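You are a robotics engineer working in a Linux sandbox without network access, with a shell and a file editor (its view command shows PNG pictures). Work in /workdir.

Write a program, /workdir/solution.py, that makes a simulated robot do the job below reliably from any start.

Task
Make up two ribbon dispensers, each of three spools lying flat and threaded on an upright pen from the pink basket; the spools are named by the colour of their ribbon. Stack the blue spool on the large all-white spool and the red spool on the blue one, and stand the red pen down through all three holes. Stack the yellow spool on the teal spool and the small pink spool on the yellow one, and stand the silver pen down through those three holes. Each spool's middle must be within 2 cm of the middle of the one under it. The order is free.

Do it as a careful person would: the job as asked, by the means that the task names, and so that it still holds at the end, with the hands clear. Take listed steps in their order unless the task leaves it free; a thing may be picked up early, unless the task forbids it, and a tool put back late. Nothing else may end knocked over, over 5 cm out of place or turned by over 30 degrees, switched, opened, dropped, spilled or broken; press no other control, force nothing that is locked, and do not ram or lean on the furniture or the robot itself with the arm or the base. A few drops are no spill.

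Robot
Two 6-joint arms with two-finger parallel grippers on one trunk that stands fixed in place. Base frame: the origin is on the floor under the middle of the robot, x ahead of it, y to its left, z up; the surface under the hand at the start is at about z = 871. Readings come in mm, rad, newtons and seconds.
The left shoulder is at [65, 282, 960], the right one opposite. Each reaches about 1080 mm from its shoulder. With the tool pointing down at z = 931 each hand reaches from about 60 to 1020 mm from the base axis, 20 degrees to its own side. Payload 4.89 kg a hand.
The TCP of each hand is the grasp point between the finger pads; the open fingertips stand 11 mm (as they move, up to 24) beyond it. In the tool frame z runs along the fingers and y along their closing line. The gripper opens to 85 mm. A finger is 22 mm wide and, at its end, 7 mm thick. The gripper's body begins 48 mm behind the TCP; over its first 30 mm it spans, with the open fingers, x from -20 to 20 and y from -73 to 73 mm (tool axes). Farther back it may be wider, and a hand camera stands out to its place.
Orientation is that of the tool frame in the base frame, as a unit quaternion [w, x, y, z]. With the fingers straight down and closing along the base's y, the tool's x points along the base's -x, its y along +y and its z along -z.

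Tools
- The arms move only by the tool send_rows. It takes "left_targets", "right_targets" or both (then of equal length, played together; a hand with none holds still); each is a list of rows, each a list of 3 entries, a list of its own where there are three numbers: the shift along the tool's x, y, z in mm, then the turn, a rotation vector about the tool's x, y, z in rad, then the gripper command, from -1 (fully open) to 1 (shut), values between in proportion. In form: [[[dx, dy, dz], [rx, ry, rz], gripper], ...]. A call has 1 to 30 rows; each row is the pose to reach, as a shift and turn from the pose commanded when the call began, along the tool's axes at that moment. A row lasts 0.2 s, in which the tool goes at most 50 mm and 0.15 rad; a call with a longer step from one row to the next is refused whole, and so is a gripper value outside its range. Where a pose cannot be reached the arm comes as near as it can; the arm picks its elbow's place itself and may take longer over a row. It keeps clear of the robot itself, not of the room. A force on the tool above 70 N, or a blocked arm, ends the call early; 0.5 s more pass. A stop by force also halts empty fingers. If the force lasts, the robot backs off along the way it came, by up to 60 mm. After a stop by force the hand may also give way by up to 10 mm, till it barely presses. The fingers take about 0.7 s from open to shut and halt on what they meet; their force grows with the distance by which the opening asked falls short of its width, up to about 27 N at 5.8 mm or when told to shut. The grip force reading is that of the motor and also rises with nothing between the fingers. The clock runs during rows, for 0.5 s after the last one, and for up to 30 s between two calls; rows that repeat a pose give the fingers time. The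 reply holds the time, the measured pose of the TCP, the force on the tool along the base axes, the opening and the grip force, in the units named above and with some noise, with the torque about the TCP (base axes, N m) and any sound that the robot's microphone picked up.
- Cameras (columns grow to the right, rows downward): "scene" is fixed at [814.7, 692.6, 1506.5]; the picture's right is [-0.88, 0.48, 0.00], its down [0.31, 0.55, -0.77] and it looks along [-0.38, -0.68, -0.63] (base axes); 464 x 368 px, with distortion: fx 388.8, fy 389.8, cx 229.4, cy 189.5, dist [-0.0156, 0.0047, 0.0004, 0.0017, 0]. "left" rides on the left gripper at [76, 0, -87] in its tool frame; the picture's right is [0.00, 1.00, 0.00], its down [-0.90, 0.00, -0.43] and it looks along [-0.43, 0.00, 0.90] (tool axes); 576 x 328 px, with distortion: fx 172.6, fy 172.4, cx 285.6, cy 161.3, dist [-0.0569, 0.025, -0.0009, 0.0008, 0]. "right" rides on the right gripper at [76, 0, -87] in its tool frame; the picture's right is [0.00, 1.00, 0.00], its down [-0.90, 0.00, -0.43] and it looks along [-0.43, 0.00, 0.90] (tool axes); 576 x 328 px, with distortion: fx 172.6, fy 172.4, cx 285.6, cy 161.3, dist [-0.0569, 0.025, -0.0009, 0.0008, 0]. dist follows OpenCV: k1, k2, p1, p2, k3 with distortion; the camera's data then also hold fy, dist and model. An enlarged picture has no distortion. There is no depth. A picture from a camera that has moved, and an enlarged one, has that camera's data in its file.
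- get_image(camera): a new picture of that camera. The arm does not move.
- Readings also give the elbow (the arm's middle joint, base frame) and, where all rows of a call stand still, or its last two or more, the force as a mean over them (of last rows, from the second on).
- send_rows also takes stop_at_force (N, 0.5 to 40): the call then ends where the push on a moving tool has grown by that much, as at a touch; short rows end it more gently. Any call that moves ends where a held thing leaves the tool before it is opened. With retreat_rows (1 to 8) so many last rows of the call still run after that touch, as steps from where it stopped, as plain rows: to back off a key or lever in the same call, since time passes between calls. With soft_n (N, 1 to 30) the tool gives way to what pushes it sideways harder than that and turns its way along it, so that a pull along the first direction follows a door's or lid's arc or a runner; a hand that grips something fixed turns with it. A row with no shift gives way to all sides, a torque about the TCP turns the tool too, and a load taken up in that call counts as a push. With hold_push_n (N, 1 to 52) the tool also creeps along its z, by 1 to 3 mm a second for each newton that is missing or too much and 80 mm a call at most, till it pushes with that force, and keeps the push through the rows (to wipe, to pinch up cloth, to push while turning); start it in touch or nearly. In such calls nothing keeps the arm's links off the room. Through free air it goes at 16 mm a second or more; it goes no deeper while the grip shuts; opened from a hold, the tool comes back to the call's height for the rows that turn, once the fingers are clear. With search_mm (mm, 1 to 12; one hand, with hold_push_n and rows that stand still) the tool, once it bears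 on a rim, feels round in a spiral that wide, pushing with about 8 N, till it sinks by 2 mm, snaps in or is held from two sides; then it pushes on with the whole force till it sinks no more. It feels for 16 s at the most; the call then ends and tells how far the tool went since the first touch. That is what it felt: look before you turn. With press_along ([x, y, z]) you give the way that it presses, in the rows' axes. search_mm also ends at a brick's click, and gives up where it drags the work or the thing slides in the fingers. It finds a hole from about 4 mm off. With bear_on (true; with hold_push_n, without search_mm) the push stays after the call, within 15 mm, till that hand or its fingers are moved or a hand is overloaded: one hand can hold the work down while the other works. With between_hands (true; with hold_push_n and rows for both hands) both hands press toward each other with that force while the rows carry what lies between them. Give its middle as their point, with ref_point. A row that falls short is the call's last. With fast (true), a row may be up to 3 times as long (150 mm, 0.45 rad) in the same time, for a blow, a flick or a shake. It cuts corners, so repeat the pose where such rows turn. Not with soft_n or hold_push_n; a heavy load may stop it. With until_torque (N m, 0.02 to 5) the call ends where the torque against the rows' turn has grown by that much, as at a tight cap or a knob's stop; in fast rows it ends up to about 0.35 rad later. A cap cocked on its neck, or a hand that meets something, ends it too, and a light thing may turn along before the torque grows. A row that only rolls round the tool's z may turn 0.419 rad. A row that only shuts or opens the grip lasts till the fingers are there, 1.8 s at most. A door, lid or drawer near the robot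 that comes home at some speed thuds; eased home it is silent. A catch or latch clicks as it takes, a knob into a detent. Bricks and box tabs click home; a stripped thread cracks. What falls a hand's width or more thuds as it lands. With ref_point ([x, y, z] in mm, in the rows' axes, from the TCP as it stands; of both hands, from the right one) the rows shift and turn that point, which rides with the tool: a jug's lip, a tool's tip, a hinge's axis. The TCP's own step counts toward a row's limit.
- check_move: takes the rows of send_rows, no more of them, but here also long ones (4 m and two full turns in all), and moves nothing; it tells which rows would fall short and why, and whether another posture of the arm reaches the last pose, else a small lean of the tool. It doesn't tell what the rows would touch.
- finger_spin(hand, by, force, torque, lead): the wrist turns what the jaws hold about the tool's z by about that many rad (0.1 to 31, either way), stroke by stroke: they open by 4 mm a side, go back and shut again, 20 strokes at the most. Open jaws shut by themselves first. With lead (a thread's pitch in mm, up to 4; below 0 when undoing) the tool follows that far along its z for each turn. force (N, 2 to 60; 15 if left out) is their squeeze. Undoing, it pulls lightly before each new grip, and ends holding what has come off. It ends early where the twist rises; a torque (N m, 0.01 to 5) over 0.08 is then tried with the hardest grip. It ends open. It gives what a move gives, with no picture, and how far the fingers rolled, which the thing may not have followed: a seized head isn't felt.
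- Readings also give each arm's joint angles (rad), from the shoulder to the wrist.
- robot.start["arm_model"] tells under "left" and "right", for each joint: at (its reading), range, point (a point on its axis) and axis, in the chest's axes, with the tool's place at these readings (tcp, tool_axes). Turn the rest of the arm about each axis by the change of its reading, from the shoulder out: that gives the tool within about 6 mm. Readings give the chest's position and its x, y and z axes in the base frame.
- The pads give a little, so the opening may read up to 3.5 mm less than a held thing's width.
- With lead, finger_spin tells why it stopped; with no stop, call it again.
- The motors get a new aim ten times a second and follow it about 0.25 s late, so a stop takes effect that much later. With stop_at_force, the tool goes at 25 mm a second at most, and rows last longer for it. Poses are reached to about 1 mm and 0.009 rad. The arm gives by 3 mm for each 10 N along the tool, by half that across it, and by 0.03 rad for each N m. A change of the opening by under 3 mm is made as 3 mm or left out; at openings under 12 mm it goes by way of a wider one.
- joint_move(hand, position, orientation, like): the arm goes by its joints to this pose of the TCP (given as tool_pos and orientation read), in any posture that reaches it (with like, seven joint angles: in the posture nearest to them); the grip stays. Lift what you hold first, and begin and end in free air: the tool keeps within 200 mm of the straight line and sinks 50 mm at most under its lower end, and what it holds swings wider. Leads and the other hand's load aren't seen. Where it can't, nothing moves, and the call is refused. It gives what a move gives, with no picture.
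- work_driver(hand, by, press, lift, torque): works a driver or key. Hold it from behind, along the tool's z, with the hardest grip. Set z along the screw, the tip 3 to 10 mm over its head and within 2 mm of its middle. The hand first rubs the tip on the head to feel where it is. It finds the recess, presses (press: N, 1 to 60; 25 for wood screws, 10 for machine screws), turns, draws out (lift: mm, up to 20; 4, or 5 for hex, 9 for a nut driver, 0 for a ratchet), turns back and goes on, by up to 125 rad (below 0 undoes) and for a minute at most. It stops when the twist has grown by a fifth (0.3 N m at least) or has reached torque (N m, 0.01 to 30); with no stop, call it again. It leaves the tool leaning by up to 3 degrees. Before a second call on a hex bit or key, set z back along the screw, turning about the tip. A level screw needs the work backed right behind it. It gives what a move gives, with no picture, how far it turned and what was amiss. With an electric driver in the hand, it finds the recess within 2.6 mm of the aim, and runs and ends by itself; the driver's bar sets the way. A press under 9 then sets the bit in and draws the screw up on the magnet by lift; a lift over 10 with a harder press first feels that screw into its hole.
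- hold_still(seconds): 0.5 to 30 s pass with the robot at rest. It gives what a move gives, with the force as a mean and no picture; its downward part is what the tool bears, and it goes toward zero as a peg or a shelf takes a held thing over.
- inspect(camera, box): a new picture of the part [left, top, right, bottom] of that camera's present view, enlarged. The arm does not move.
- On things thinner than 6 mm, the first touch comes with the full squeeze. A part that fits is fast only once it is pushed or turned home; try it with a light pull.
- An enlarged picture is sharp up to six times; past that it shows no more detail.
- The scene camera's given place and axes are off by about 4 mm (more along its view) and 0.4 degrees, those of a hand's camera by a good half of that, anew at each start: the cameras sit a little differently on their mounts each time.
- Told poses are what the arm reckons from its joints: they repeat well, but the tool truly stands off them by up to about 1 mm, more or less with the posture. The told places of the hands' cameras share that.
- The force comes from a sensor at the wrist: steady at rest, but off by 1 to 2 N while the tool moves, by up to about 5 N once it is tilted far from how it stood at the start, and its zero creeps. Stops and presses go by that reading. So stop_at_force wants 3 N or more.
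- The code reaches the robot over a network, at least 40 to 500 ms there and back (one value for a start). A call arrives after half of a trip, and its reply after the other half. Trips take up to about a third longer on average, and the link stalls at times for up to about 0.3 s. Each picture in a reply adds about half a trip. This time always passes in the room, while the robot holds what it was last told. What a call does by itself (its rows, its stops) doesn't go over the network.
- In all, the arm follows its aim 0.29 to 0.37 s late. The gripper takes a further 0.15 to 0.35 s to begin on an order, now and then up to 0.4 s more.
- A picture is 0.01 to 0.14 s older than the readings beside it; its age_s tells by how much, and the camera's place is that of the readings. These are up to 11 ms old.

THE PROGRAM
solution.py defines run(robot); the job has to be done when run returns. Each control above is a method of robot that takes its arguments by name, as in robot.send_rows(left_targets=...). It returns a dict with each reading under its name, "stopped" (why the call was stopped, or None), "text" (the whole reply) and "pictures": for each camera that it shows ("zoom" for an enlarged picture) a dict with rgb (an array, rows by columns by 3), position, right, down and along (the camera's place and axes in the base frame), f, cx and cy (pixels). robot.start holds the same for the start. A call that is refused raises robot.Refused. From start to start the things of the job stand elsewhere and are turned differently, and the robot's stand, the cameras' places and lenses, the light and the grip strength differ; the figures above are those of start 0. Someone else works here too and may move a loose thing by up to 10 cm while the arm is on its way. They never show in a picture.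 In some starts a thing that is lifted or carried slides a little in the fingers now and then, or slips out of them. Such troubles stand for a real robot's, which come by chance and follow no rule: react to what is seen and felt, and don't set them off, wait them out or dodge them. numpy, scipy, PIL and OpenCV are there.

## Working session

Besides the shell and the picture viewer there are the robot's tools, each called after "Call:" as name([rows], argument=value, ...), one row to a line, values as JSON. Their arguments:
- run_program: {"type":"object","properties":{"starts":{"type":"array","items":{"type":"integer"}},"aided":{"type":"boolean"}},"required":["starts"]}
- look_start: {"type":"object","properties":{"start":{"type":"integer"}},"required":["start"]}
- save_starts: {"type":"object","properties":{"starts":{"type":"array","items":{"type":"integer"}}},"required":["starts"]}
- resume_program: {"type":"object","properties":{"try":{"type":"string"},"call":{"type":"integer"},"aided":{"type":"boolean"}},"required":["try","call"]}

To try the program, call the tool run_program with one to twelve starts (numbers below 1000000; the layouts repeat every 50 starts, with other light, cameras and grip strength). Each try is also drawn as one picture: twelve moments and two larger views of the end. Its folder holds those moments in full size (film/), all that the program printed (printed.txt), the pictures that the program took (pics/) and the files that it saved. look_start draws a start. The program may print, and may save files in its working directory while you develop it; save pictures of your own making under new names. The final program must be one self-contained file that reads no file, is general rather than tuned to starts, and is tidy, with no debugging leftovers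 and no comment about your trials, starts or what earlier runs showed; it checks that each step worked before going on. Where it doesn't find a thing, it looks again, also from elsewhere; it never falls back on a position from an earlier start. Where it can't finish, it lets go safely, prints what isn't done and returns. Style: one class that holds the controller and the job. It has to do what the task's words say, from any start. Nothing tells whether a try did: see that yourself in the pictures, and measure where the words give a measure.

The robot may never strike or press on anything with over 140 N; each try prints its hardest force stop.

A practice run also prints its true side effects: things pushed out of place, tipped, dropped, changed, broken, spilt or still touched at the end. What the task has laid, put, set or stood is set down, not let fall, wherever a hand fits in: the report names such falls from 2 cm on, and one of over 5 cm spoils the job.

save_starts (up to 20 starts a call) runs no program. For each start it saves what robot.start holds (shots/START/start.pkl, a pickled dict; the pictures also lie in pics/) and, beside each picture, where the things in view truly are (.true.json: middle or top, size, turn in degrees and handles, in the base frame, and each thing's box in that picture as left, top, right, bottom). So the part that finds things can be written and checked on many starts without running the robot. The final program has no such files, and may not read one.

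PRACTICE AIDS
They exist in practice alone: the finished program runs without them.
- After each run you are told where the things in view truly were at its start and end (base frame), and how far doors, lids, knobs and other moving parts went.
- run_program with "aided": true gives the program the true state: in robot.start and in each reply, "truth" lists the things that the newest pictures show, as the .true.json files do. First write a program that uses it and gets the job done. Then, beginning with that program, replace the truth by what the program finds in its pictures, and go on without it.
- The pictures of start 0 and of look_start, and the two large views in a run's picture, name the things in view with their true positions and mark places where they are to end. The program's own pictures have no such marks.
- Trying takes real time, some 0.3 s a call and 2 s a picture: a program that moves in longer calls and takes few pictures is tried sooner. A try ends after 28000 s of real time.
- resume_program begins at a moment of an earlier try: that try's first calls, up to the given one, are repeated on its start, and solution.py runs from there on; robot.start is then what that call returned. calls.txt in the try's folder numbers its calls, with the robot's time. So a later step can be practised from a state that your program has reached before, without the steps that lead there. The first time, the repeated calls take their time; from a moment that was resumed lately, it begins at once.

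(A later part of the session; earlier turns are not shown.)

```bash
cd /workdir; sed -n 820,1260p dev/main.py
```

```text
            else:
                self.transfer(name, base)
        if not self.lies_on(name, base, 6):
            raise RuntimeError(f'the {name} spool would not lie on the {base} one')

    # ---------------------------------------------------------------- pens in the basket

    def find_basket(self):
        near = np.array([690, -260, BASKET_RIM])
        for towards, elevation in ((-40, 65), (-85, 55), (-10, 70)):
            view = self.look_from(RIGHT, near, towards, elevation, 380, 190)
            score, *basket = self.spot_basket(view, near, 170)
            if score > 0.2:
                self.basket = basket
                return
        raise RuntimeError('the basket was not found')

    def find_in_basket(self, pen):
        """The foot and the direction of a pen that stands in the basket, or None."""
        self.opening[RIGHT] = 85
        if self.basket is None:
            self.find_basket()
        for ways in (((-15, 42), (-60, 42), (-110, 42)), ((-100, 55), (-45, 60), (-20, 52))):
            middle = at_height(self.basket[0], BASKET_RIM + 35) + 20 * X
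            views = [self.look_from(RIGHT, middle, *way, 290, 105) for way in ways]
            score, *basket = max((self.spot_basket(view, self.basket[0], 40) for view in views),
                                 key=lambda match: match[0])
            if score < 0.2:
                self.find_basket()
                continue
            self.basket = basket
            cells = self.cells()[:, None, None]
            spin = turn(Z, basket[1]).T
            rims = cells + (square(15, 3) @ spin).reshape(-1, 1, 3) + (BASKET_RIM - BASKET_WAIST) * Z
            feet = cells + (square(14.1, 2.8) @ spin).reshape(-1, 3) + (BASKET_FLOOR - BASKET_WAIST) * Z
            rims, feet = (v.reshape(-1, 3) for v in np.broadcast_arrays(rims, feet))
            ups = (rims - feet) / np.linalg.norm(rims - feet, axis=1, keepdims=True)
            score, a, b = self.best_bar(views, pen, rims, feet + (PENS[pen] - 8) * ups)
            if score > 0.4:
                up = unit(b - a)
                return a - up * (a[2] - BASKET_FLOOR - PEN_RADIUS * np.hypot(*up[:2])) / up[2], up
        return None

    def cells(self):
        middle, yaw = self.basket
        return BASKET_CELLS @ turn(Z, yaw).T + at_height(middle, BASKET_WAIST)

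    @staticmethod
    def pinch_pose(top, up, waist):
        """A pose and an opening with which the right hand nips the very top of a leaning pen."""
        if -150 < heading(up) < -25:
            # It leans into the far corner: the hand keeps to the open side with its fingers wide,
            # and they draw the pen out as they shut, in a plane that holds its waist.
            width, nip = 62, top - 14 * up
            poses = []
            for roll in np.arange(4, 26, 0.5):
                R = down(-104, 14) @ turn(X, roll)
                aside = max(0, 14 * up @ R[:, 1]) + 9.5 - width / 2
                poses.append((nip + R @ [0, aside, 2 - fingertip(width)], R))
            p, R = min(poses, key=lambda pose: abs((pose[0] - waist) @ pose[1][:, 1]))
            return p, R, width, unit(nip - R[:, 1] * ((nip - p) @ R[:, 1]) - waist)
        # It leans on what stands behind it: only the fingers' corners go past its middle.
        R = swing(Z, up) @ down(np.clip(-0.5 * heading(up), -30, 10), 21)
        past = unit(R[:, 2] - up * (R[:, 2] @ up))
        return top - 17 * up + 4 * past - R @ [-11, 0, fingertip(9)], R, 22, up

    def lean_over(self, pen, foot, up):
        """With the right hand, lean a pen in its cell towards the left hand."""
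        top = foot + PENS[pen] * up
        waist = foot + up * (BASKET_WAIST - foot[2]) / up[2]
        p, R, self.opening[RIGHT], held = self.pinch_pose(top, up, waist)
        self.must_move(RIGHT, (p + [-20, 70, 70], R), (p - 40 * R[:, 2], R))
        error = self.sideways_error(RIGHT, pen, top - 70 * up, top - 5 * up)
        if error is not None and self.feel_in(RIGHT, p + error, R, R[:, 2]):
            self.grip(RIGHT, 0)
            if self.holds(RIGHT, 9):
                cell = min(self.cells(), key=lambda middle: apart(middle, waist))
                way = []
                for part, lift in ((0.1, 10), (0.25, 14), (0.5, 14), (0.75, 12), (1, 2)):
                    direction = unit(held + (leaning(15, 105) - held) * part)
                    pivot = waist + (cell - waist) * min(1, 2 * part) + error + lift * direction
                    Q = swing(held, direction)
                    way.append((pivot + Q @ (p - waist), Q @ R))
                self.move(RIGHT, *way, pace=10)
            self.grip(RIGHT, 25 if self.holds(RIGHT, 9) else 35)
        self.back_out(RIGHT, 45)
        self.shift(RIGHT, np.array([-15, 40, 50]))

    def draw_from_basket(self, pen, foot, up):
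        """Take a pen with the left hand and give the hold; or first lean it within its reach."""
        lean = np.degrees(np.arcsin(up @ leaning(90, LEFT_APPROACH + 180)))
        if lean < 11:
            self.lean_over(pen, foot, up)
            return None
        self.rest(RIGHT)
        top = foot + PENS[pen] * up
        R = swing(Z, up) @ down(LEFT_APPROACH, np.clip(58 - lean, 27, 42))
        p = top - PEN_STUB * up - (fingertip(9) - 13) * R[:, 2]
        self.opening[LEFT] = 30
        ready = p - 100 * R[:, 2]
        self.must_move(LEFT, (at_height(ready + 80 * Y, 1130), R), (ready, R), (p - 45 * R[:, 2], R))
        error = self.sideways_error(LEFT, pen, foot + 75 * up, top - 15 * up)
        if error is not None and self.feel_in(LEFT, p + error, R, R[:, 2]):
            self.grip(LEFT, 0)
            if self.holds(LEFT, 9):
                hold = R.T @ (foot - p), R.T @ up
                clear = at_height(self.basket[0] + 10 * (X + Y), TABLE + 118)
                if self.move(LEFT, (p + error + 72 * up, R), pace=12):
                    self.move(LEFT, upright(hold, LEFT_APPROACH, clear), pace=20)
                return hold
            self.grip(LEFT, 30)
        self.back_out(LEFT, 70)
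        return None

    # ---------------------------------------------------------------- pens that have fallen

    def spot_lying(self, views, pen, near, reach):
        """The tip and the direction of a pen that lies within reach of near, or None. Bars are
        sought in the first view; the others tell how high their ends lie."""
        length = PENS[pen]
        middles = square(reach, 2.5)[:, ::8].reshape(-1, 3) + 10 * X
        spins = np.array([turn(Z, yaw).T for yaw in np.arange(0, 180, 2.0)])
        ends = [((middles + side * (length / 2 - 15) * X) @ spins + near).reshape(-1, 3)
                for side in (-1, 1)]
        best = np.argsort(-self.bar_scores(views[:1], pen, *ends, 1.0, 10))[:400]
        eye = views[0].origin
        heights = np.meshgrid(*[TABLE + np.arange(4, 76, 4)] * 2)
        score, a, b = self.best_bar(views, pen, *(
            (eye + (end[best, None] - eye) * (z.reshape(-1, 1) - eye[2]) / (near[2] - eye[2]))
            .reshape(-1, 3) for end, z in zip(ends, heights)))
        if score < 0.3:
            return None
        up = unit(b - a)
        a, b = (a + b) / 2 - 150 * up, (a + b) / 2 + 150 * up
        barrel, cap = (sum(self.bar_profiles(view, pen, a[None], b[None], 0.3, 301, radius)[0][0]
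                           for view in views) for radius in (3.4, 4.5))
        first = np.correlate(barrel + cap, np.ones(length - 7)).argmax()
        last = first + length - 7
        if (cap - barrel)[first:first + 50].sum() > (cap - barrel)[last - 50:last].sum():
            return a + (last + 7) * up, -up
        return a + (first - 7) * up, up

    def find_lying(self, pen):
        """Look for a pen round where it fell, and then all along the table."""
        def views_of(place, distance, half):
            place = np.maximum(place, [0, self.basket[0][1] + 110, 0])
            hand = RIGHT if place[1] < 0.5 * (place[0] - 700) else LEFT
            self.rest(RIGHT if hand == LEFT else LEFT)
            return [self.look_from(hand, place, *way, distance, half)
                    for way in ((-55, 86), (-100, 58), (-10, 58))]

        fell = self.fallen.get(pen, self.basket[0])
        for near in (fell, *np.linspace(self.basket[0], np.mean(self.places, 0), 4)):
            near = at_height(near, TABLE + PEN_RADIUS)
            found = self.spot_lying(views_of(near, 370, 250), pen, near, 200)
            if found:
                near = found[0] + PENS[pen] / 2 * found[1]
                found = self.spot_lying(views_of(near, 320, 120), pen, near, 30)
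                if found:
                    return found
        raise RuntimeError(f'the {pen} was not found')

    def lying_room(self, hand, hold, tip, up):
        """The room that a hand has for a hold on a lying pen, and above it."""
        p, R = carrying(hold, tip, up, -Z)
        return min(self.clearance(hand, p + rise * Z, R, 26) for rise in (0, 100, 200))

    def pick_up_pen(self, pen):
        """Take a lying pen by its top and give the hold; or first lay it where that can be done."""
        tip, up = self.find_lying(pen)
        length = PENS[pen]
        self.fallen[pen] = tip + length / 2 * up
        ready = corner_hold(50, length - PEN_STUB)
        choices = [(LEFT, ready, 8)] + [
            (hand, corner_hold(angle, part * length), -5 * abs(part - 0.5) - (hand == RIGHT))
            for hand in ARM_BASE for angle in (-90, 90) for part in np.arange(0.1, 1, 0.1)]

        def merit(choice):
            hand, hold, liking = choice
            p, R = carrying(hold, tip, up, -Z)
            outline = hand_outline(26) @ R.T + p
            return (min(self.lying_room(hand, hold, tip, up), 14) + liking
                    + 0.2 * min(0, apart(outline, self.basket[0] + 100 * X).min() - 200)
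                    - sum(20 for place, _ in self.bad_grasps if apart(place, p) < 20))

        hand, hold, _ = max(choices, key=merit)
        if self.lying_room(hand, hold, tip, up) < 0:
            raise RuntimeError(f'the {pen} lies out of reach')
        p, R = carrying(hold, tip, up, -Z)
        self.rest(RIGHT if hand == LEFT else LEFT)
        self.rise(hand)
        self.opening[hand] = 26
        self.must_move(hand, (at_height(p, 1130), R))
        error = None
        if self.move(hand, (p + 50 * Z, R), touch=8):
            error = self.sideways_error(hand, pen, tip + 10 * up, tip + (length - 5) * up)
        if error is not None and self.feel_in(hand, p + error, R, Z * -1):
            hold = R.T @ (tip - at_height(p, self.aim[hand][0][2])), hold[1]
            self.grip(hand, 0)
        if not self.holds(hand, 9):
            self.bad_grasps.append((p, 0))
            self.grip(hand, 26)
            self.shift(hand, 60 * Z, pace=15)
            return None
        if self.move(hand, (p + 40 * Z, R), (at_height(p, 1100), R), pace=20):
            if not np.allclose(hold[1], ready[1]):
                self.lay_pen(hand, pen, hold)
                return None
            above = np.array([600, 200, 1210])
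            if self.move(hand, (above, down(LEFT_APPROACH, -40)), pace=25):
                self.move(hand, (above, upright(hold, LEFT_APPROACH, above)[1]), pace=25)
        if hand == LEFT:
            return hold
        self.grip(hand, 26)
        return None

    def lay_pen(self, hand, pen, hold):
        """Lay the held pen on the bare table, between two of the places where spools lay."""
        length = PENS[pen]
        options = []
        for a, b in permutations(self.places, 2):
            up = unit(b - a)
            tip = (a + b - length * up) / 2 + PEN_RADIUS * Z
            line = np.linspace(tip, tip + length * up, 20)
            room = min(self.lying_room(hand, hold, tip, up),
                       self.lying_room(LEFT, corner_hold(50, length - PEN_STUB), tip, up),
                       *(apart(line, top).min() - SPOOLS[name][0] / 2
                         for name, top in self.top.items()))
            options.append((room - 0.02 * tip[0], tip, up))
        _, tip, up = max(options, key=lambda option: option[0])
        p, R = carrying(hold, tip, up, -Z)
        start, start_R = self.aim[hand]
        high = max(start[2], 1100 + length * abs(start_R[2] @ hold[1]))
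        if self.move(hand, (at_height(start, high), start_R), (at_height(p, high), R),
                     (p + 60 * Z, R), pace=25):
            self.move(hand, (p - 10 * Z, R), touch=4)
        self.fallen[pen] = self.aim[hand][0]
        self.grip(hand, 26)
        self.shift(hand, 60 * Z, pace=15)

    # ---------------------------------------------------------------- threading

    def threading_yaw(self, hold, hole):
        options = []
        for yaw in range(-70, 21, 10):
            room = min(self.clearance(LEFT, *upright(hold, yaw, at_height(hole, z)), 35, hole)
                       for z in (TABLE, hole[2] + 25))
            options.append((room - 0.05 * abs(yaw + 25), yaw))
        return max(options)[1]

    def sight_pen(self, pen, spool, hold, side):
        """Measure the held pen against the hole under it, from the hand and from the side."""
        hole = self.top[spool]
        views = [self.look(LEFT, hole + 45 * Z, 75)]
        if not self.track(views[0], spool, 12):
            return None
        hole = self.top[spool]
        views.append(self.look_from(RIGHT, hole + 60 * Z, side, 30, 280, 105))
        seen = self.spot(views[1], spool, hole, 12, depth=14)
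        if seen:
            ray = seen[0] - views[1].origin
            views[1].origin += hole - views[1].origin - unit(ray) * ((hole - views[1].origin) @ unit(ray))
        p, R = self.pose(LEFT)
        tip, up = p + R @ hold[0], R @ hold[1]
        free = PENS[pen] - PEN_STUB
        score, a, b = self.bar_near(views, pen, tip + 18 * up, tip + (free - 25) * up, 36, 8)
        if score < 0.3:
            return None
        return R.T @ (a - 18 * unit(b - a) - p), R.T @ unit(b - a)

    def insert(self, pen, hold):
        """Bring the held pen down through its stack; give the hold and whether it is on the table."""
        spool = DISPENSERS[pen][-1]
        hole = self.top[spool]
        yaw = self.threading_yaw(hold, hole)
        p, R = self.aim[LEFT]
        tip = p + R @ hold[0]
        high = max(hole[2] + 24, self.carry_height(tip, hole, 0))
        if not self.move(LEFT, (p + max(0, high - tip[2]) * Z, R),
                         upright(hold, yaw, at_height(hole, high)),
                         upright(hold, yaw, hole + 24 * Z), pace=25):
            return hold, False
        seen = self.sight_pen(pen, spool, hold, max(yaw + 75, 30))
        if seen is None:
            self.track(self.look(LEFT), spool, 130)
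            return hold, False
        hold, hole = seen, self.top[spool]
        p, R = self.pose(LEFT)
        if apart(p + R @ hold[0], hole) > 4 or angle_between(R @ hold[1], Z) > 3:
            return hold, False
        over = upright(hold, yaw, hole + 20 * Z)
        if self.move(LEFT, over, pace=10):
            self.move(LEFT, (over[0] - (hole[2] + 32 - TABLE) * Z, over[1]), pace=10, touch=4)
        p, R = self.pose(LEFT)
        if (p + R @ hold[0])[2] < TABLE + 18:
            return hold, True
        if self.holds(LEFT, 9):
            self.move(LEFT, over, pace=10)
        return hold, False

    def thread(self, pen, hold):
        """Stand the held pen in its stack, or else lay it on the table; see what came of it."""
        for _ in range(8):
            if not self.holds(LEFT, 9):
                break
            hold, standing = self.insert(pen, hold)
            if standing:
                break
        else:
            self.rest(RIGHT)
            self.lay_pen(LEFT, pen, hold)
            return
        p, R = self.aim[LEFT]
        self.fallen[pen] = p + R @ hold[0]
        self.grip(LEFT, 30)
        self.back_out(LEFT, 60)
        self.rest(RIGHT)
        hole = self.top[DISPENSERS[pen][-1]]
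        if apart(self.fallen[pen], hole) < 100:
            self.standing[pen] = at_height(hole, TABLE)
            self.check(pen)

    def check(self, pen):
        """Look whether a dispenser stands complete, and keep what is seen."""
        spool = DISPENSERS[pen][-1]
        views = []
        self.opening[LEFT] = 85
        for towards in (-70, 10):
            views.append(self.look_from(LEFT, self.top[spool] + 30 * Z, towards, 48, 290, 90))
            self.track(views[-1], spool, 25)
        hole = self.top[spool]
        score, a, b = self.bar_near(views, pen, hole + 6 * Z,
                                    at_height(hole, TABLE + PENS[pen] - 8), 10, 30)
        up = unit(b - a)
        if score > 0.3 and angle_between(up, Z) < 18 and apart(a, hole) < 0.15 * SPOOLS[spool][0] + 2:
            self.standing[pen] = at_height(hole, TABLE)
            self.fallen.pop(pen, None)
        else:
            self.standing.pop(pen, None)
            self.fallen.setdefault(pen, hole)

    # ---------------------------------------------------------------- the job

    def fetch(self, pen):
        """Try to get a pen into the left hand, from the basket or from where it fell."""
        self.rest(LEFT)
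        if pen not in self.fallen or apart(self.fallen[pen], self.basket[0]) < 150:
            found = self.find_in_basket(pen)
            if found:
                return self.draw_from_basket(pen, *found)
        return self.pick_up_pen(pen)

    def stand_pen(self, pen):
        """See to it that a pen stands through its three spools."""
        base, middle, top = DISPENSERS[pen]
        for _ in range(8):
            if pen in self.standing:
                return
            if not (self.lies_on(middle, base, 10) and self.lies_on(top, middle, 10)):
                raise RuntimeError(f'the spools for the {pen} are not stacked')
            hold = self.fetch(pen)
            if hold:
                self.thread(pen, hold)

    def attempt(self, step, *what):
        """Do a step; if it fails, say why, and leave both hands empty and at rest."""
        try:
            step(*what)
            return True
        except (RuntimeError, self.robot.Refused) as trouble:
            print('Trouble:', trouble)
            self.withdraw()
            return False

    def withdraw(self):
        for hand in ARM_BASE:
            if self.opening[hand] == 0:
                if self.width(hand) > 4:
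                    self.shift(hand, (TABLE - self.aim[hand][0][2]) * Z, touch=4)
                self.grip(hand, min(self.width(hand) + 20, 85))
            self.rise(hand)
            self.move(hand, (REST[hand], down()))

    def run(self):
        if self.attempt(self.survey) or self.attempt(self.survey):
            for _ in range(3):
                for layer in (1, 2):
                    for pen, spools in DISPENSERS.items():
                        if pen not in self.standing:
                            self.attempt(self.stack, spools[layer], spools[layer - 1])
                for pen in DISPENSERS:
                    self.attempt(self.stand_pen, pen)
                for pen in list(self.standing)[:-1]:
                    self.attempt(self.check, pen)
                if len(self.standing) == len(DISPENSERS):
                    break
        self.withdraw()
        for pen, spools in DISPENSERS.items():
            if pen not in self.standing:
                print(f'Not done: the dispenser of the {", ".join(spools)} spools and the {pen}.')


def run(robot):
    DispenserMaker(robot).run()
```

```bash
cd /workdir; cat dev/dbg.py dev/h1.py dev/h2.py dev/mk.sh dev/lg.sh dev/pv.py dev/off.py; cat tmp/d1.py tmp/d2.py tmp/s1.py; ls runs | tail -40
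```

```text
# ======== development wrapper ========
import pickle, time, traceback, builtins
np.set_printoptions(precision=1,suppress=True,linewidth=220)
LOG=[]; PICS=[]; TRUE={}
def log(*a,show=False):
    t=' '.join(str(x) for x in a).replace('array','').replace('np.float64','').replace('\n',' '); LOG.append(t)
    if show: builtins.print(t[:200])
def truth_of(r):
    T={}
    for t in r.get('truth') or []:
        if t['name']=='ribbon spool': T[[n for n,v in SPOOLS.items() if v[:2]==(t['size'][0],t['size'][2])][0]]=t
        elif t['name']=='pen': T['red pen' if t['size'][2]==150 else 'silver pen']=t
        elif t['name'] not in('key','magazine','wired bead ring','sticker sheet','book'): T[t['name']]=t
    return T
def plan_drops(g): return {}
class Tap:
    def __init__(s,robot): s.r=robot; s.start=robot.start; s.Refused=robot.Refused; s.n=0; s.t=0; s.ctx=[]; s.note(robot.start); s.snaps={}; s.plan=plan_drops(np.random.default_rng(int(robot.start['pictures']['scene']['rgb'].sum()) if 'scene' in robot.start['pictures'] else 0))
    def note(s,r):
        for k,t in truth_of(r).items():
            if k in TRUE and np.linalg.norm(np.array(t['centre'])-TRUE[k]['centre'])>1.5: log('      TRUE',k,TRUE[k]['centre'],'->',t['centre'],'tilt',t['tilt'],'yaw',t['yaw'])
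            TRUE[k]=t
    def drop(s,k):
        # test harness: opens the hand part way along a carry, to practise the recovery
        if 'left_targets' not in k or not s.ctx or s.job.opening[LEFT]!=0 or 'stop_at_force' in k: return
        c=[x for x in s.ctx if x.startswith(('put_spool','draw_from','thread'))]
        if not c: return
        w=c[-1].split(); what=' '.join(w[1:3]) if w[2:3]==['pen'] else w[1]
        if what not in s.plan: return
        rows=k['left_targets']; P=np.array([[0,0,0]]+[r[0] for r in rows]); d=np.cumsum(np.linalg.norm(np.diff(P,axis=0),axis=1))
        if d[-1]<s.plan[what]: s.plan[what]-=d[-1]; return
        i=int(np.argmax(d>=s.plan.pop(what))); o=0.2 if 'pen' in what else -1
        rows=[[a,b,o if j>=i else g] for j,(a,b,g) in enumerate(rows+rows[-1:]*4)][:min(i+4,30)]
        s.r.send_rows(left_targets=rows); r=s.r.send_rows(left_targets=[[[0,0,0],[0,0,0],1]]); s.n+=1
        r['stopped']='HARNESS let go of '+what; return r
    def __getattr__(s,name):
        def call(**k):
            r=s.drop(k) if name=='send_rows' else None
            r=r or getattr(s.r,name)(**k); s.n+=1; s.t=r.get('time_s',s.t)
            if name=='send_rows':
                h='left' if 'left_targets' in k else 'right'
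                extra=[l for l in r['text'].split('\n') if l and not l.startswith(('left','right','chest','time_s','stopped','truth'))]
                st=(r['stopped'] or '')[:110]
                log(f"#{s.n} {s.t:.1f} {h[0]}",r[h+'_tool_pos'],'F',r[h+'_ft_force'],'w',r[h+'_grip_width'],'rows',len(k[h+'_targets']),k.get('stop_at_force',''),st,extra or '',show=bool(extra) or (bool(st) and 'as was asked' not in st))
            else:
                P=r['pictures']; PICS.append(dict(n=s.n,ctx='/'.join(s.ctx),cam=k['camera'],pic=P.get('zoom') or P[k['camera']],zoom='zoom' in P,T=truth_of(r),mount=s.job.mount[k['camera']].copy(),pose=s.job.pose(k['camera'])))
                log(f"#{s.n} {s.t:.1f} pic {len(PICS)-1}",k['camera'],k.get('box','')); s.note(r)
            return r
        return call
def trace(name,quiet=False,after=None):
    f=getattr(DispenserMaker,name); static=isinstance(DispenserMaker.__dict__[name],staticmethod)
    def short(a): return [x for x in a if isinstance(x,(str,int,float)) or (isinstance(x,np.ndarray) and x.size<4)]
    def g(self,*a,**k):
        tap=self.robot
        if not quiet:
            log('>'*(len(tap.ctx)+1),name,*short(a)); tap.ctx.append(name+''.join(' '+x for x in a if isinstance(x,str)))
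            tap.snaps.setdefault(tap.n,pickle.dumps({k:v for k,v in self.__dict__.items() if k not in('robot','lens','reading')}))
        try: r=f(*a,**k) if static else f(self,*a,**k)
        finally:
            if not quiet: tap.ctx.pop()
        if r is not None or quiet or after:
            with np.printoptions(precision=2): log('   =',name,*(short(a) if quiet else []),'->',r,after(self,a,r) if after else '')
        return r
    setattr(DispenserMaker,name,g)
def _spool(self,a,r):
    n=a[1]; return (n,self.top[n],'ERR',self.top[n]-self.normal[n]*SPOOLS[n][1]/2-TRUE[n]['centre']) if n in TRUE else (n,self.top[n])
def _pen(self,a,r):
    if r is None or a[0] not in TRUE: return ''
    t=TRUE[a[0]]; return 'ERR',r[0]+r[1]*PENS[a[0]]/2-t['centre'],'tilt %.1f'%angle_between(r[1],Z),t['tilt'],'az %.0f'%heading(r[1])
def _held(self,a,r):
    if r is None: return 'NONE'
    p,R=self.pose(LEFT); tip,up=p+R@r[0],R@r[1]; return 'tip-hole',tip-self.top[a[1]],_pen(self,a,(tip,up))
for n in('survey','locate','pick_spool','put_spool','transfer','stack','find_basket','lean_over','draw_from_basket','thread','insert','lay_pen','pick_up_pen','withdraw'): trace(n)
trace('check',after=lambda s,a,r:list(s.standing)); trace('find_in_basket',after=_pen); trace('find_lying',after=_pen); trace('sight_pen',after=_held)
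trace('calibrate',True,lambda s,a,r:[m*([1]*3+[300]*3) for m in s.mount.values()]+[(n,s.top[n][:2]-TRUE[n]['centre'][:2]) for n in s.top if n in TRUE])
for n in('plan_transfer','fit_face','best_bar','sideways_error','spot_basket','threading_yaw','spot_lying','feel_in'): trace(n,True)
trace('note_spool',True,_spool)
def run(robot):
    tap=Tap(robot); job=tap.job=DispenserMaker(tap); t0=time.time()
    try: job.run()
    except Exception: log(traceback.format_exc()[-900:]); builtins.print(traceback.format_exc()[-900:])
    finally:
        log('end calls',tap.n,'pics',len(PICS),'sim %.0f'%tap.t,'standing',list(job.standing),{k:sum(('> '+k+' ') in l for l in LOG) for k in('transfer','locate','lean_over','sight_pen','pick_up_pen','lay_pen')},show=True)
        pickle.dump(PICS,open('pics.pkl','wb')); pickle.dump(tap.snaps,open('snaps.pkl','wb')); open('log.txt','w').write('\n'.join(LOG))

def plan_drops(g):
    d={p:g.uniform(60,620) for p in PENS}
    for n in g.choice(['yellow','blue','pink','red'],2,replace=False): d[str(n)]=g.uniform(50,280)
    return d

def plan_drops(g): return {p:g.uniform(60,620) for p in PENS}
#!/bin/sh
cd /workdir && cat dev/main.py dev/dbg.py $1 > solution.py && python -c "import ast;ast.parse(open('solution.py').read())" && echo built
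#!/bin/sh
grep -v 'TRUE \(key\|maga\|wired\|stick\)' /workdir/runs/$1*/log.txt | grep -v '= spot_basket' | sed 's/-> None//' | cut -c1-${2:-230}
import sys,pickle,glob; sys.path.insert(0,'/workdir/dev')
from data import mont
import numpy as np, cv2
def pics(run): return pickle.load(open(glob.glob(f'/workdir/runs/{run}*/pics.pkl')[0],'rb'))
if __name__=='__main__':
    ims=[];lab=[]
    for a in sys.argv[2:]:
        run,ids=a.split(':'); P=pics(run)
        for i in ids.split(','):
            m=P[int(i)]['pic']['rgb']; s=420/max(m.shape[:2]); ims.append(cv2.resize(m,None,fx=s,fy=s,interpolation=cv2.INTER_AREA)); lab.append(run[-7:]+':'+i)
    mont(ims,'/workdir/tmp/v.png',int(sys.argv[1]),1,lab)
import sys,time; sys.path.insert(0,'/workdir/dev')
from pv import *
from main import *
import main
np.set_printoptions(precision=2,suppress=True,linewidth=200)
def mkview(d):
    picture=d['pic']; m=d.get('mount',np.zeros(6))
    axes = np.array([picture['right'], picture['down'], picture['along']], float)
    return SimpleNamespace(hand=d['cam'], rgb=picture['rgb'], image=np.log(picture['rgb'].astype(np.float32) + 8), pen_maps={},origin=picture['position'] + m[:3] @ axes,
            axes=Rotation.from_rotvec(m[3:]).as_matrix() @ axes,focal=np.array([picture['f'], picture.get('fy') or picture['f']]),
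            middle=np.array([picture['cx'], picture['cy']]) - 0.5, distortion=picture.get('dist'))
J=DispenserMaker.__new__(DispenserMaker)
from off import *
D=[]
for f in sorted(glob.glob('/workdir/runs/012*')):
    P=pickle.load(open(f+'/pics.pkl','rb')); T={}; seen=set(); i=0
    while i<len(P):
        d=P[i]; T.update(d['T'])
        if 'find_lying' in d['ctx'].split('/')[-1]:
            G=P[i:i+3]; i+=3
            for g in G: T.update(g['T'])
            pen=' '.join(d['ctx'].split()[-2:]); v=mkview(G[0])
            ray=v.axes[2]+v.axes[0]*(287.5-v.middle[0])/v.focal[0]+v.axes[1]*(162.5-v.middle[1])/v.focal[1]
            at=v.origin+ray*(875-v.origin[2])/ray[2]
            wide=v.focal[0]<330
            key=(pen,tuple(np.round(at/25)),tuple(np.round(np.array(T[pen]['centre'])/5)),wide)
            if key in seen: continue
            seen.add(key); D.append(dict(run=f[-7:],pen=pen,G=G,T=dict(T),at=at,wide=wide,i=i-3))
        else: i+=1
pickle.dump(D,open('/workdir/tmp/lying.pkl','wb')); print(len(D))
ims=[];lab=[];seen=set()
for k,d in enumerate(D):
    c=np.array(d['T'][d['pen']]['centre']); key=(d['run'],tuple(c))
    if d['pen']=='silver pen' and apart(c,d['at'])<200 and key not in seen and d['wide']:
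        seen.add(key); v=mkview(d['G'][0]); u=project(v,c).astype(int); m=cv2.copyMakeBorder(v.rgb,100,100,100,100,0)[u[1]+20:u[1]+180,u[0]+20:u[0]+180]
        ims.append(cv2.resize(m,None,fx=2,fy=2,interpolation=cv2.INTER_CUBIC)); lab.append(f"{k} {d['run']}")
mont(ims,'/workdir/tmp/v.png',5,1,lab)
from off import *
D=pickle.load(open('/workdir/tmp/lying.pkl','rb'))
out=[]
for k,d in enumerate(D):
    pen=d['pen']; t=d['T'][pen]; c=np.array(t['centre']); V=[mkview(g) for g in d['G']]; L=PENS[pen]
    d['true']=None
    if t['tilt']>50:
        ups=[leaning(t['tilt'],t['yaw']+s) for s in(90,-90)]
        d['true']=(c,ups)
        if apart(c,d['at'])<(200 if d['wide'] else 50):
            up=max(ups,key=lambda u:J.bar_scores(V,pen,(c-70*u)[None],(c+70*u)[None],1.0)[0])
            sc=[J.bar_scores([v],pen,(c-70*up)[None],(c+70*up)[None],.5)[0] for v in V]
            if pen=='silver pen':
                side=unit(np.cross(up,Z)); row=[]
                for v in V:
                    side=unit(np.cross(up,c-v.origin))
                    g=c+np.linspace(-70,70,70)[:,None,None]*up+np.linspace(-12,12,49)[:,None]*side
                    px,ins=sample(v,g); pr=np.median(px.mean(-1)-px.mean((1,2))[:,None],0); col=px[...,0]-px[...,2]; pc=np.median(col-col.mean(1,keepdims=True),0)
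                    im=np.full((110,196,3),255,np.uint8)
                    for x in(-3.8,3.8): cv2.line(im,(int(96+8*x),0),(int(96+8*x),110),(200,200,200))
                    for q,cl in((pr,(0,0,0)),(-pc,(0,0,255))): cv2.polylines(im,[np.c_[np.arange(49)*4,55-q*200].astype(np.int32)],False,cl)
                    row.append(im)
                out.append((np.hstack(row),f"{k} {d['run']} {'W' if d['wide'] else 'N'} {np.round(sc,2)}"))
pickle.dump(D,open('/workdir/tmp/lying.pkl','wb'))
mont([o[0] for o in out],'/workdir/tmp/v.png',3,1,[o[1] for o in out]); print(len(out))
import sys,re,glob
for f in sorted(glob.glob('/workdir/runs/%s*/log.txt'%sys.argv[1])):
    print('==',f.split('/')[-2]); on=0; n=0; last=''
    for l in open(f):
        l=l.rstrip()
        if 'HARNESS' in l: print(l[:45],l[-22:]); n=0; on=1; continue
        if not on: continue
        o=None
        if 'TRUE' in l and ' pen [' in l and 'basket' not in l: o='T '+l.split('TRUE')[1].split('[')[0]+l.split('->')[1]
        elif '= find_lying' in l: o='F '+re.sub(r'[()\[\] ]+',' ',l.split('->')[1])
        elif '> lay_pen' in l or '> thread' in l or '> withdraw' in l: o=l[:30]
        elif 'thud' in l: o='thud '+l[:45]
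        if o and o!=last:
            n+=1; last=o
            if n<int(sys.argv[2]): print('  ',o[:130])
006_start0
007_start0
008_start1
008_start2
008_start6
008_start8
009_start10
009_start11
009_start12
009_start3
009_start4
009_start5
009_start7
009_start9
010_start50
010_start51
011_start13
011_start14
011_start15
011_start16
011_start17
011_start18
011_start19
011_start20
011_start21
011_start22
011_start23
011_start24
012_start25
012_start26
012_start27
012_start28
012_start29
012_start52
012_start53
012_start54
012_start55
012_start56
012_start57
012_start58
```

```bash
cd /workdir; dev/py tmp/d1.py; dev/py tmp/d2.py >/dev/null; dev/py tmp/d1.py >/dev/null; cp tmp/v.png tmp/a.png; dev/py tmp/d2.py; grep -l "held thing left" runs/009*/log.txt runs/011*/log.txt runs/008*/log.txt runs/010*/log.txt 2>/dev/null
```

```text
182
48
runs/011_start23/log.txt
```

View /workdir/tmp/a.png

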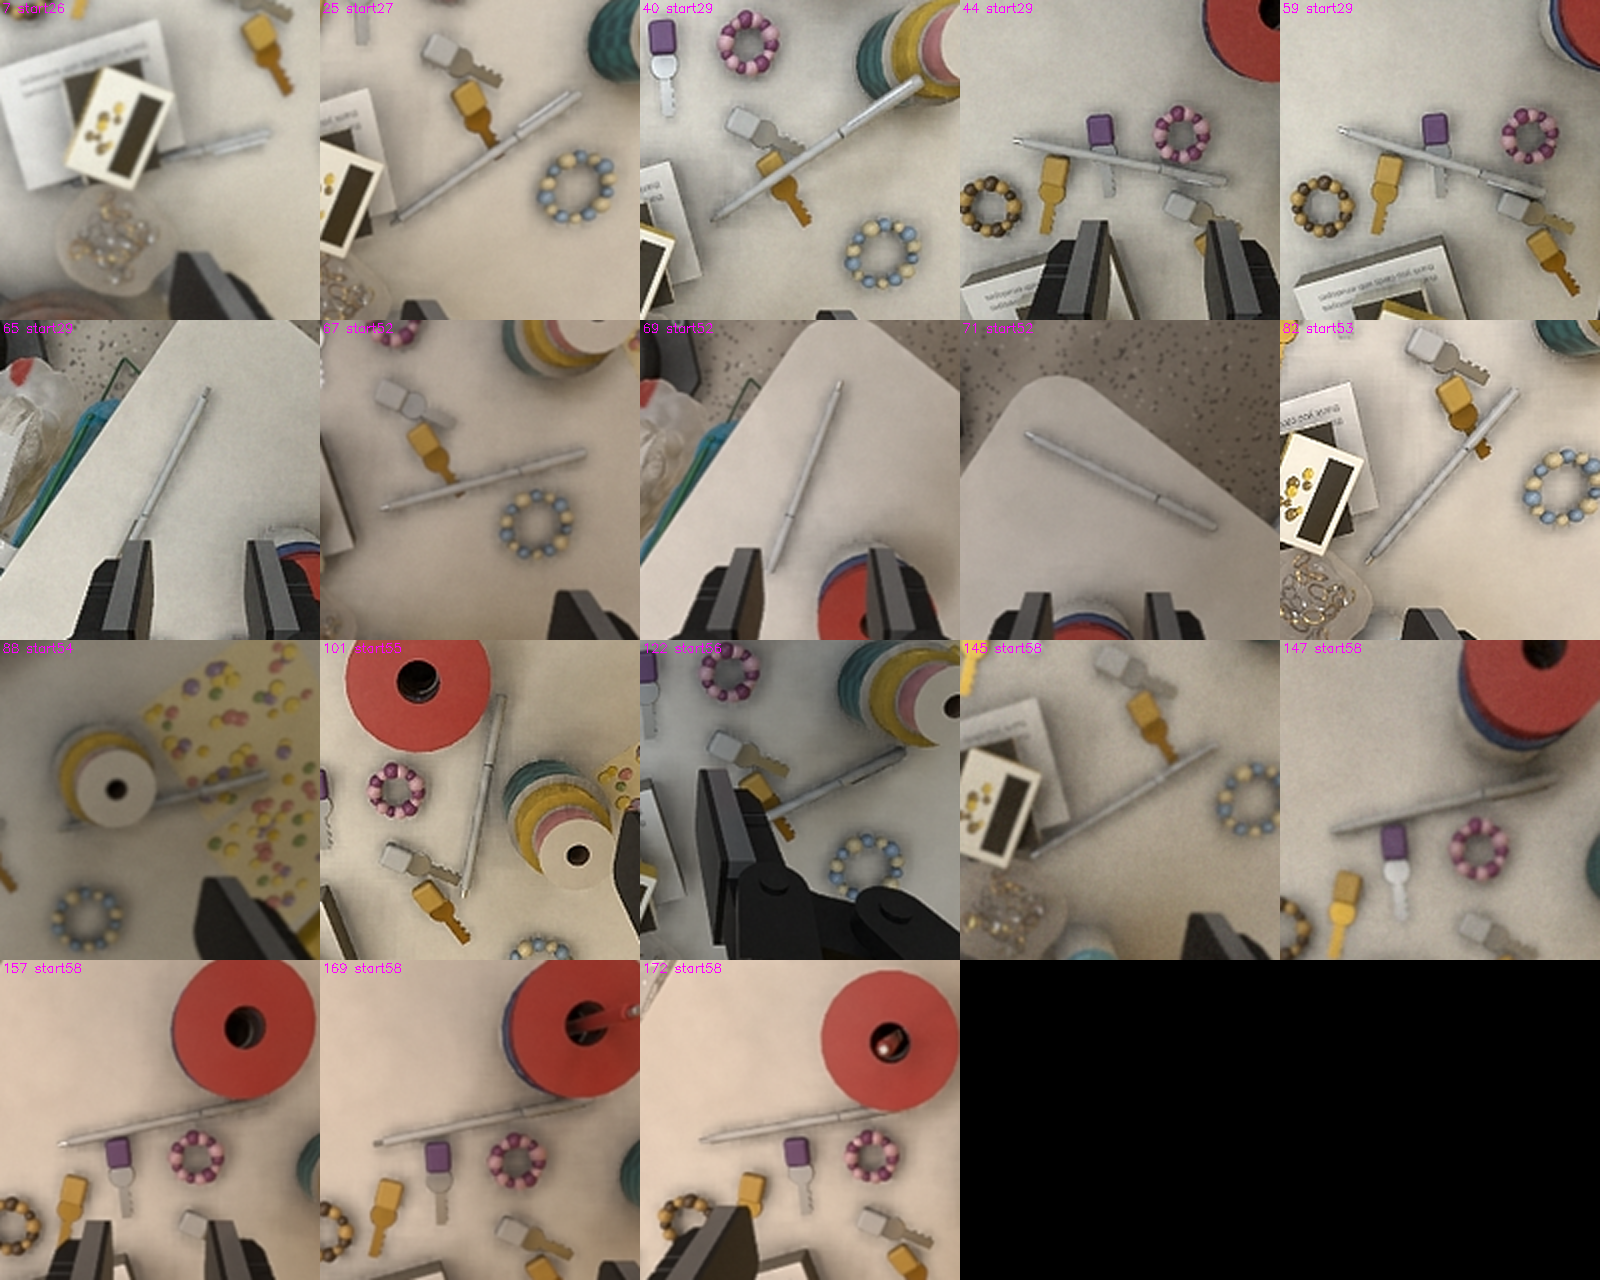

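```bash
cd /workdir; grep -n -i "left the tool\|thud\|slid" runs/00[5-9]*/printed.txt runs/01[01]*/printed.txt runs/00[5-9]*/log.txt runs/01[01]*/log.txt 2>/dev/null | cut -c1-260; ls runs/009_start10; 
```

```text
runs/008_start8/printed.txt:88:158.9 left [ 814.2  111.8 1124.3] e [-0.95 -0.58  0.31] [-3. -1. -4.] F [-2.8, 0.9, -3.2] w 0.0 20.1 stopped in row 22 (left hand): the held thing left the tool; the commanded pose is now the measured one ['heard: thud']
runs/009_start10/printed.txt:8:SLID pink [ 3.   -0.8   0.24]
runs/009_start11/printed.txt:4:SLID pink [-2.  0. -1.]
runs/009_start11/printed.txt:5:SLID red pen [ 2.75 -0.67  0.1 ]
runs/009_start12/printed.txt:14:SLID silver pen [ 2.94  0.08 -1.54]
runs/009_start3/printed.txt:26:SLID silver pen [-2.25 -0.98 -1.99]
runs/009_start3/printed.txt:27:390.1 left [ 764.3  271.4 1111.5] e [0.55 0.62 0.15] [-1.  2. -3.] F [0.5, 0.5, 0.5] w 35.6 0.1  ['heard: thud']
runs/009_start7/printed.txt:6:SLID pink [ 2.4  -0.7   0.84]
runs/009_start7/printed.txt:10:173.6 left [579.8 304.8 943.1] e [ 4.8 -2.2 13.1] [-36. -14.   4.] F [9.8, -8.4, 30.5] w 83.6 0.1  ['heard: thud']
runs/009_start7/printed.txt:16:SLID silver pen [ 1.26 -0.78 -2.79]
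runs/011_start23/printed.txt:1:#57 107.4 l [610.1, 142.7, 983.3] F [-0.4, 0.0, -0.2] w 24.8 rows 16  stopped in row 8 (left hand): the held thing left the tool; the commanded pose is now the measured one 
runs/009_start10/log.txt:134:SLID pink [ 3.   -0.8   0.24]
runs/009_start11/log.txt:100:SLID pink [-2.  0. -1.]
runs/009_start11/log.txt:183:SLID red pen [ 2.75 -0.67  0.1 ]
runs/009_start12/log.txt:166:SLID silver pen [ 2.94  0.08 -1.54]
runs/009_start3/log.txt:227:SLID silver pen [-2.25 -0.98 -1.99]
runs/009_start3/log.txt:232:390.1 left [ 764.3  271.4 1111.5] e [0.55 0.62 0.15] [-1.  2. -3.] F [0.5, 0.5, 0.5] w 35.6 0.1  ['heard: thud']
runs/009_start7/log.txt:106:SLID pink [ 2.4  -0.7   0.84]
runs/009_start7/log.txt:139:173.6 left [579.8 304.8 943.1] e [ 4.8 -2.2 13.1] [-36. -14.   4.] F [9.8, -8.4, 30.5] w 83.6 0.1  ['heard: thud']
runs/009_start7/log.txt:189:SLID silver pen [ 1.26 -0.78 -2.79]
runs/011_start23/log.txt:160:#57 107.4 l [610.1, 142.7, 983.3] F [-0.4, 0.0, -0.2] w 24.8 rows 16  stopped in row 8 (left hand): the held thing left the tool; the commanded pose is now the measured one 
calls.txt
film
film.png
log.txt
out.pkl
pics
printed.txt
solution.py
```

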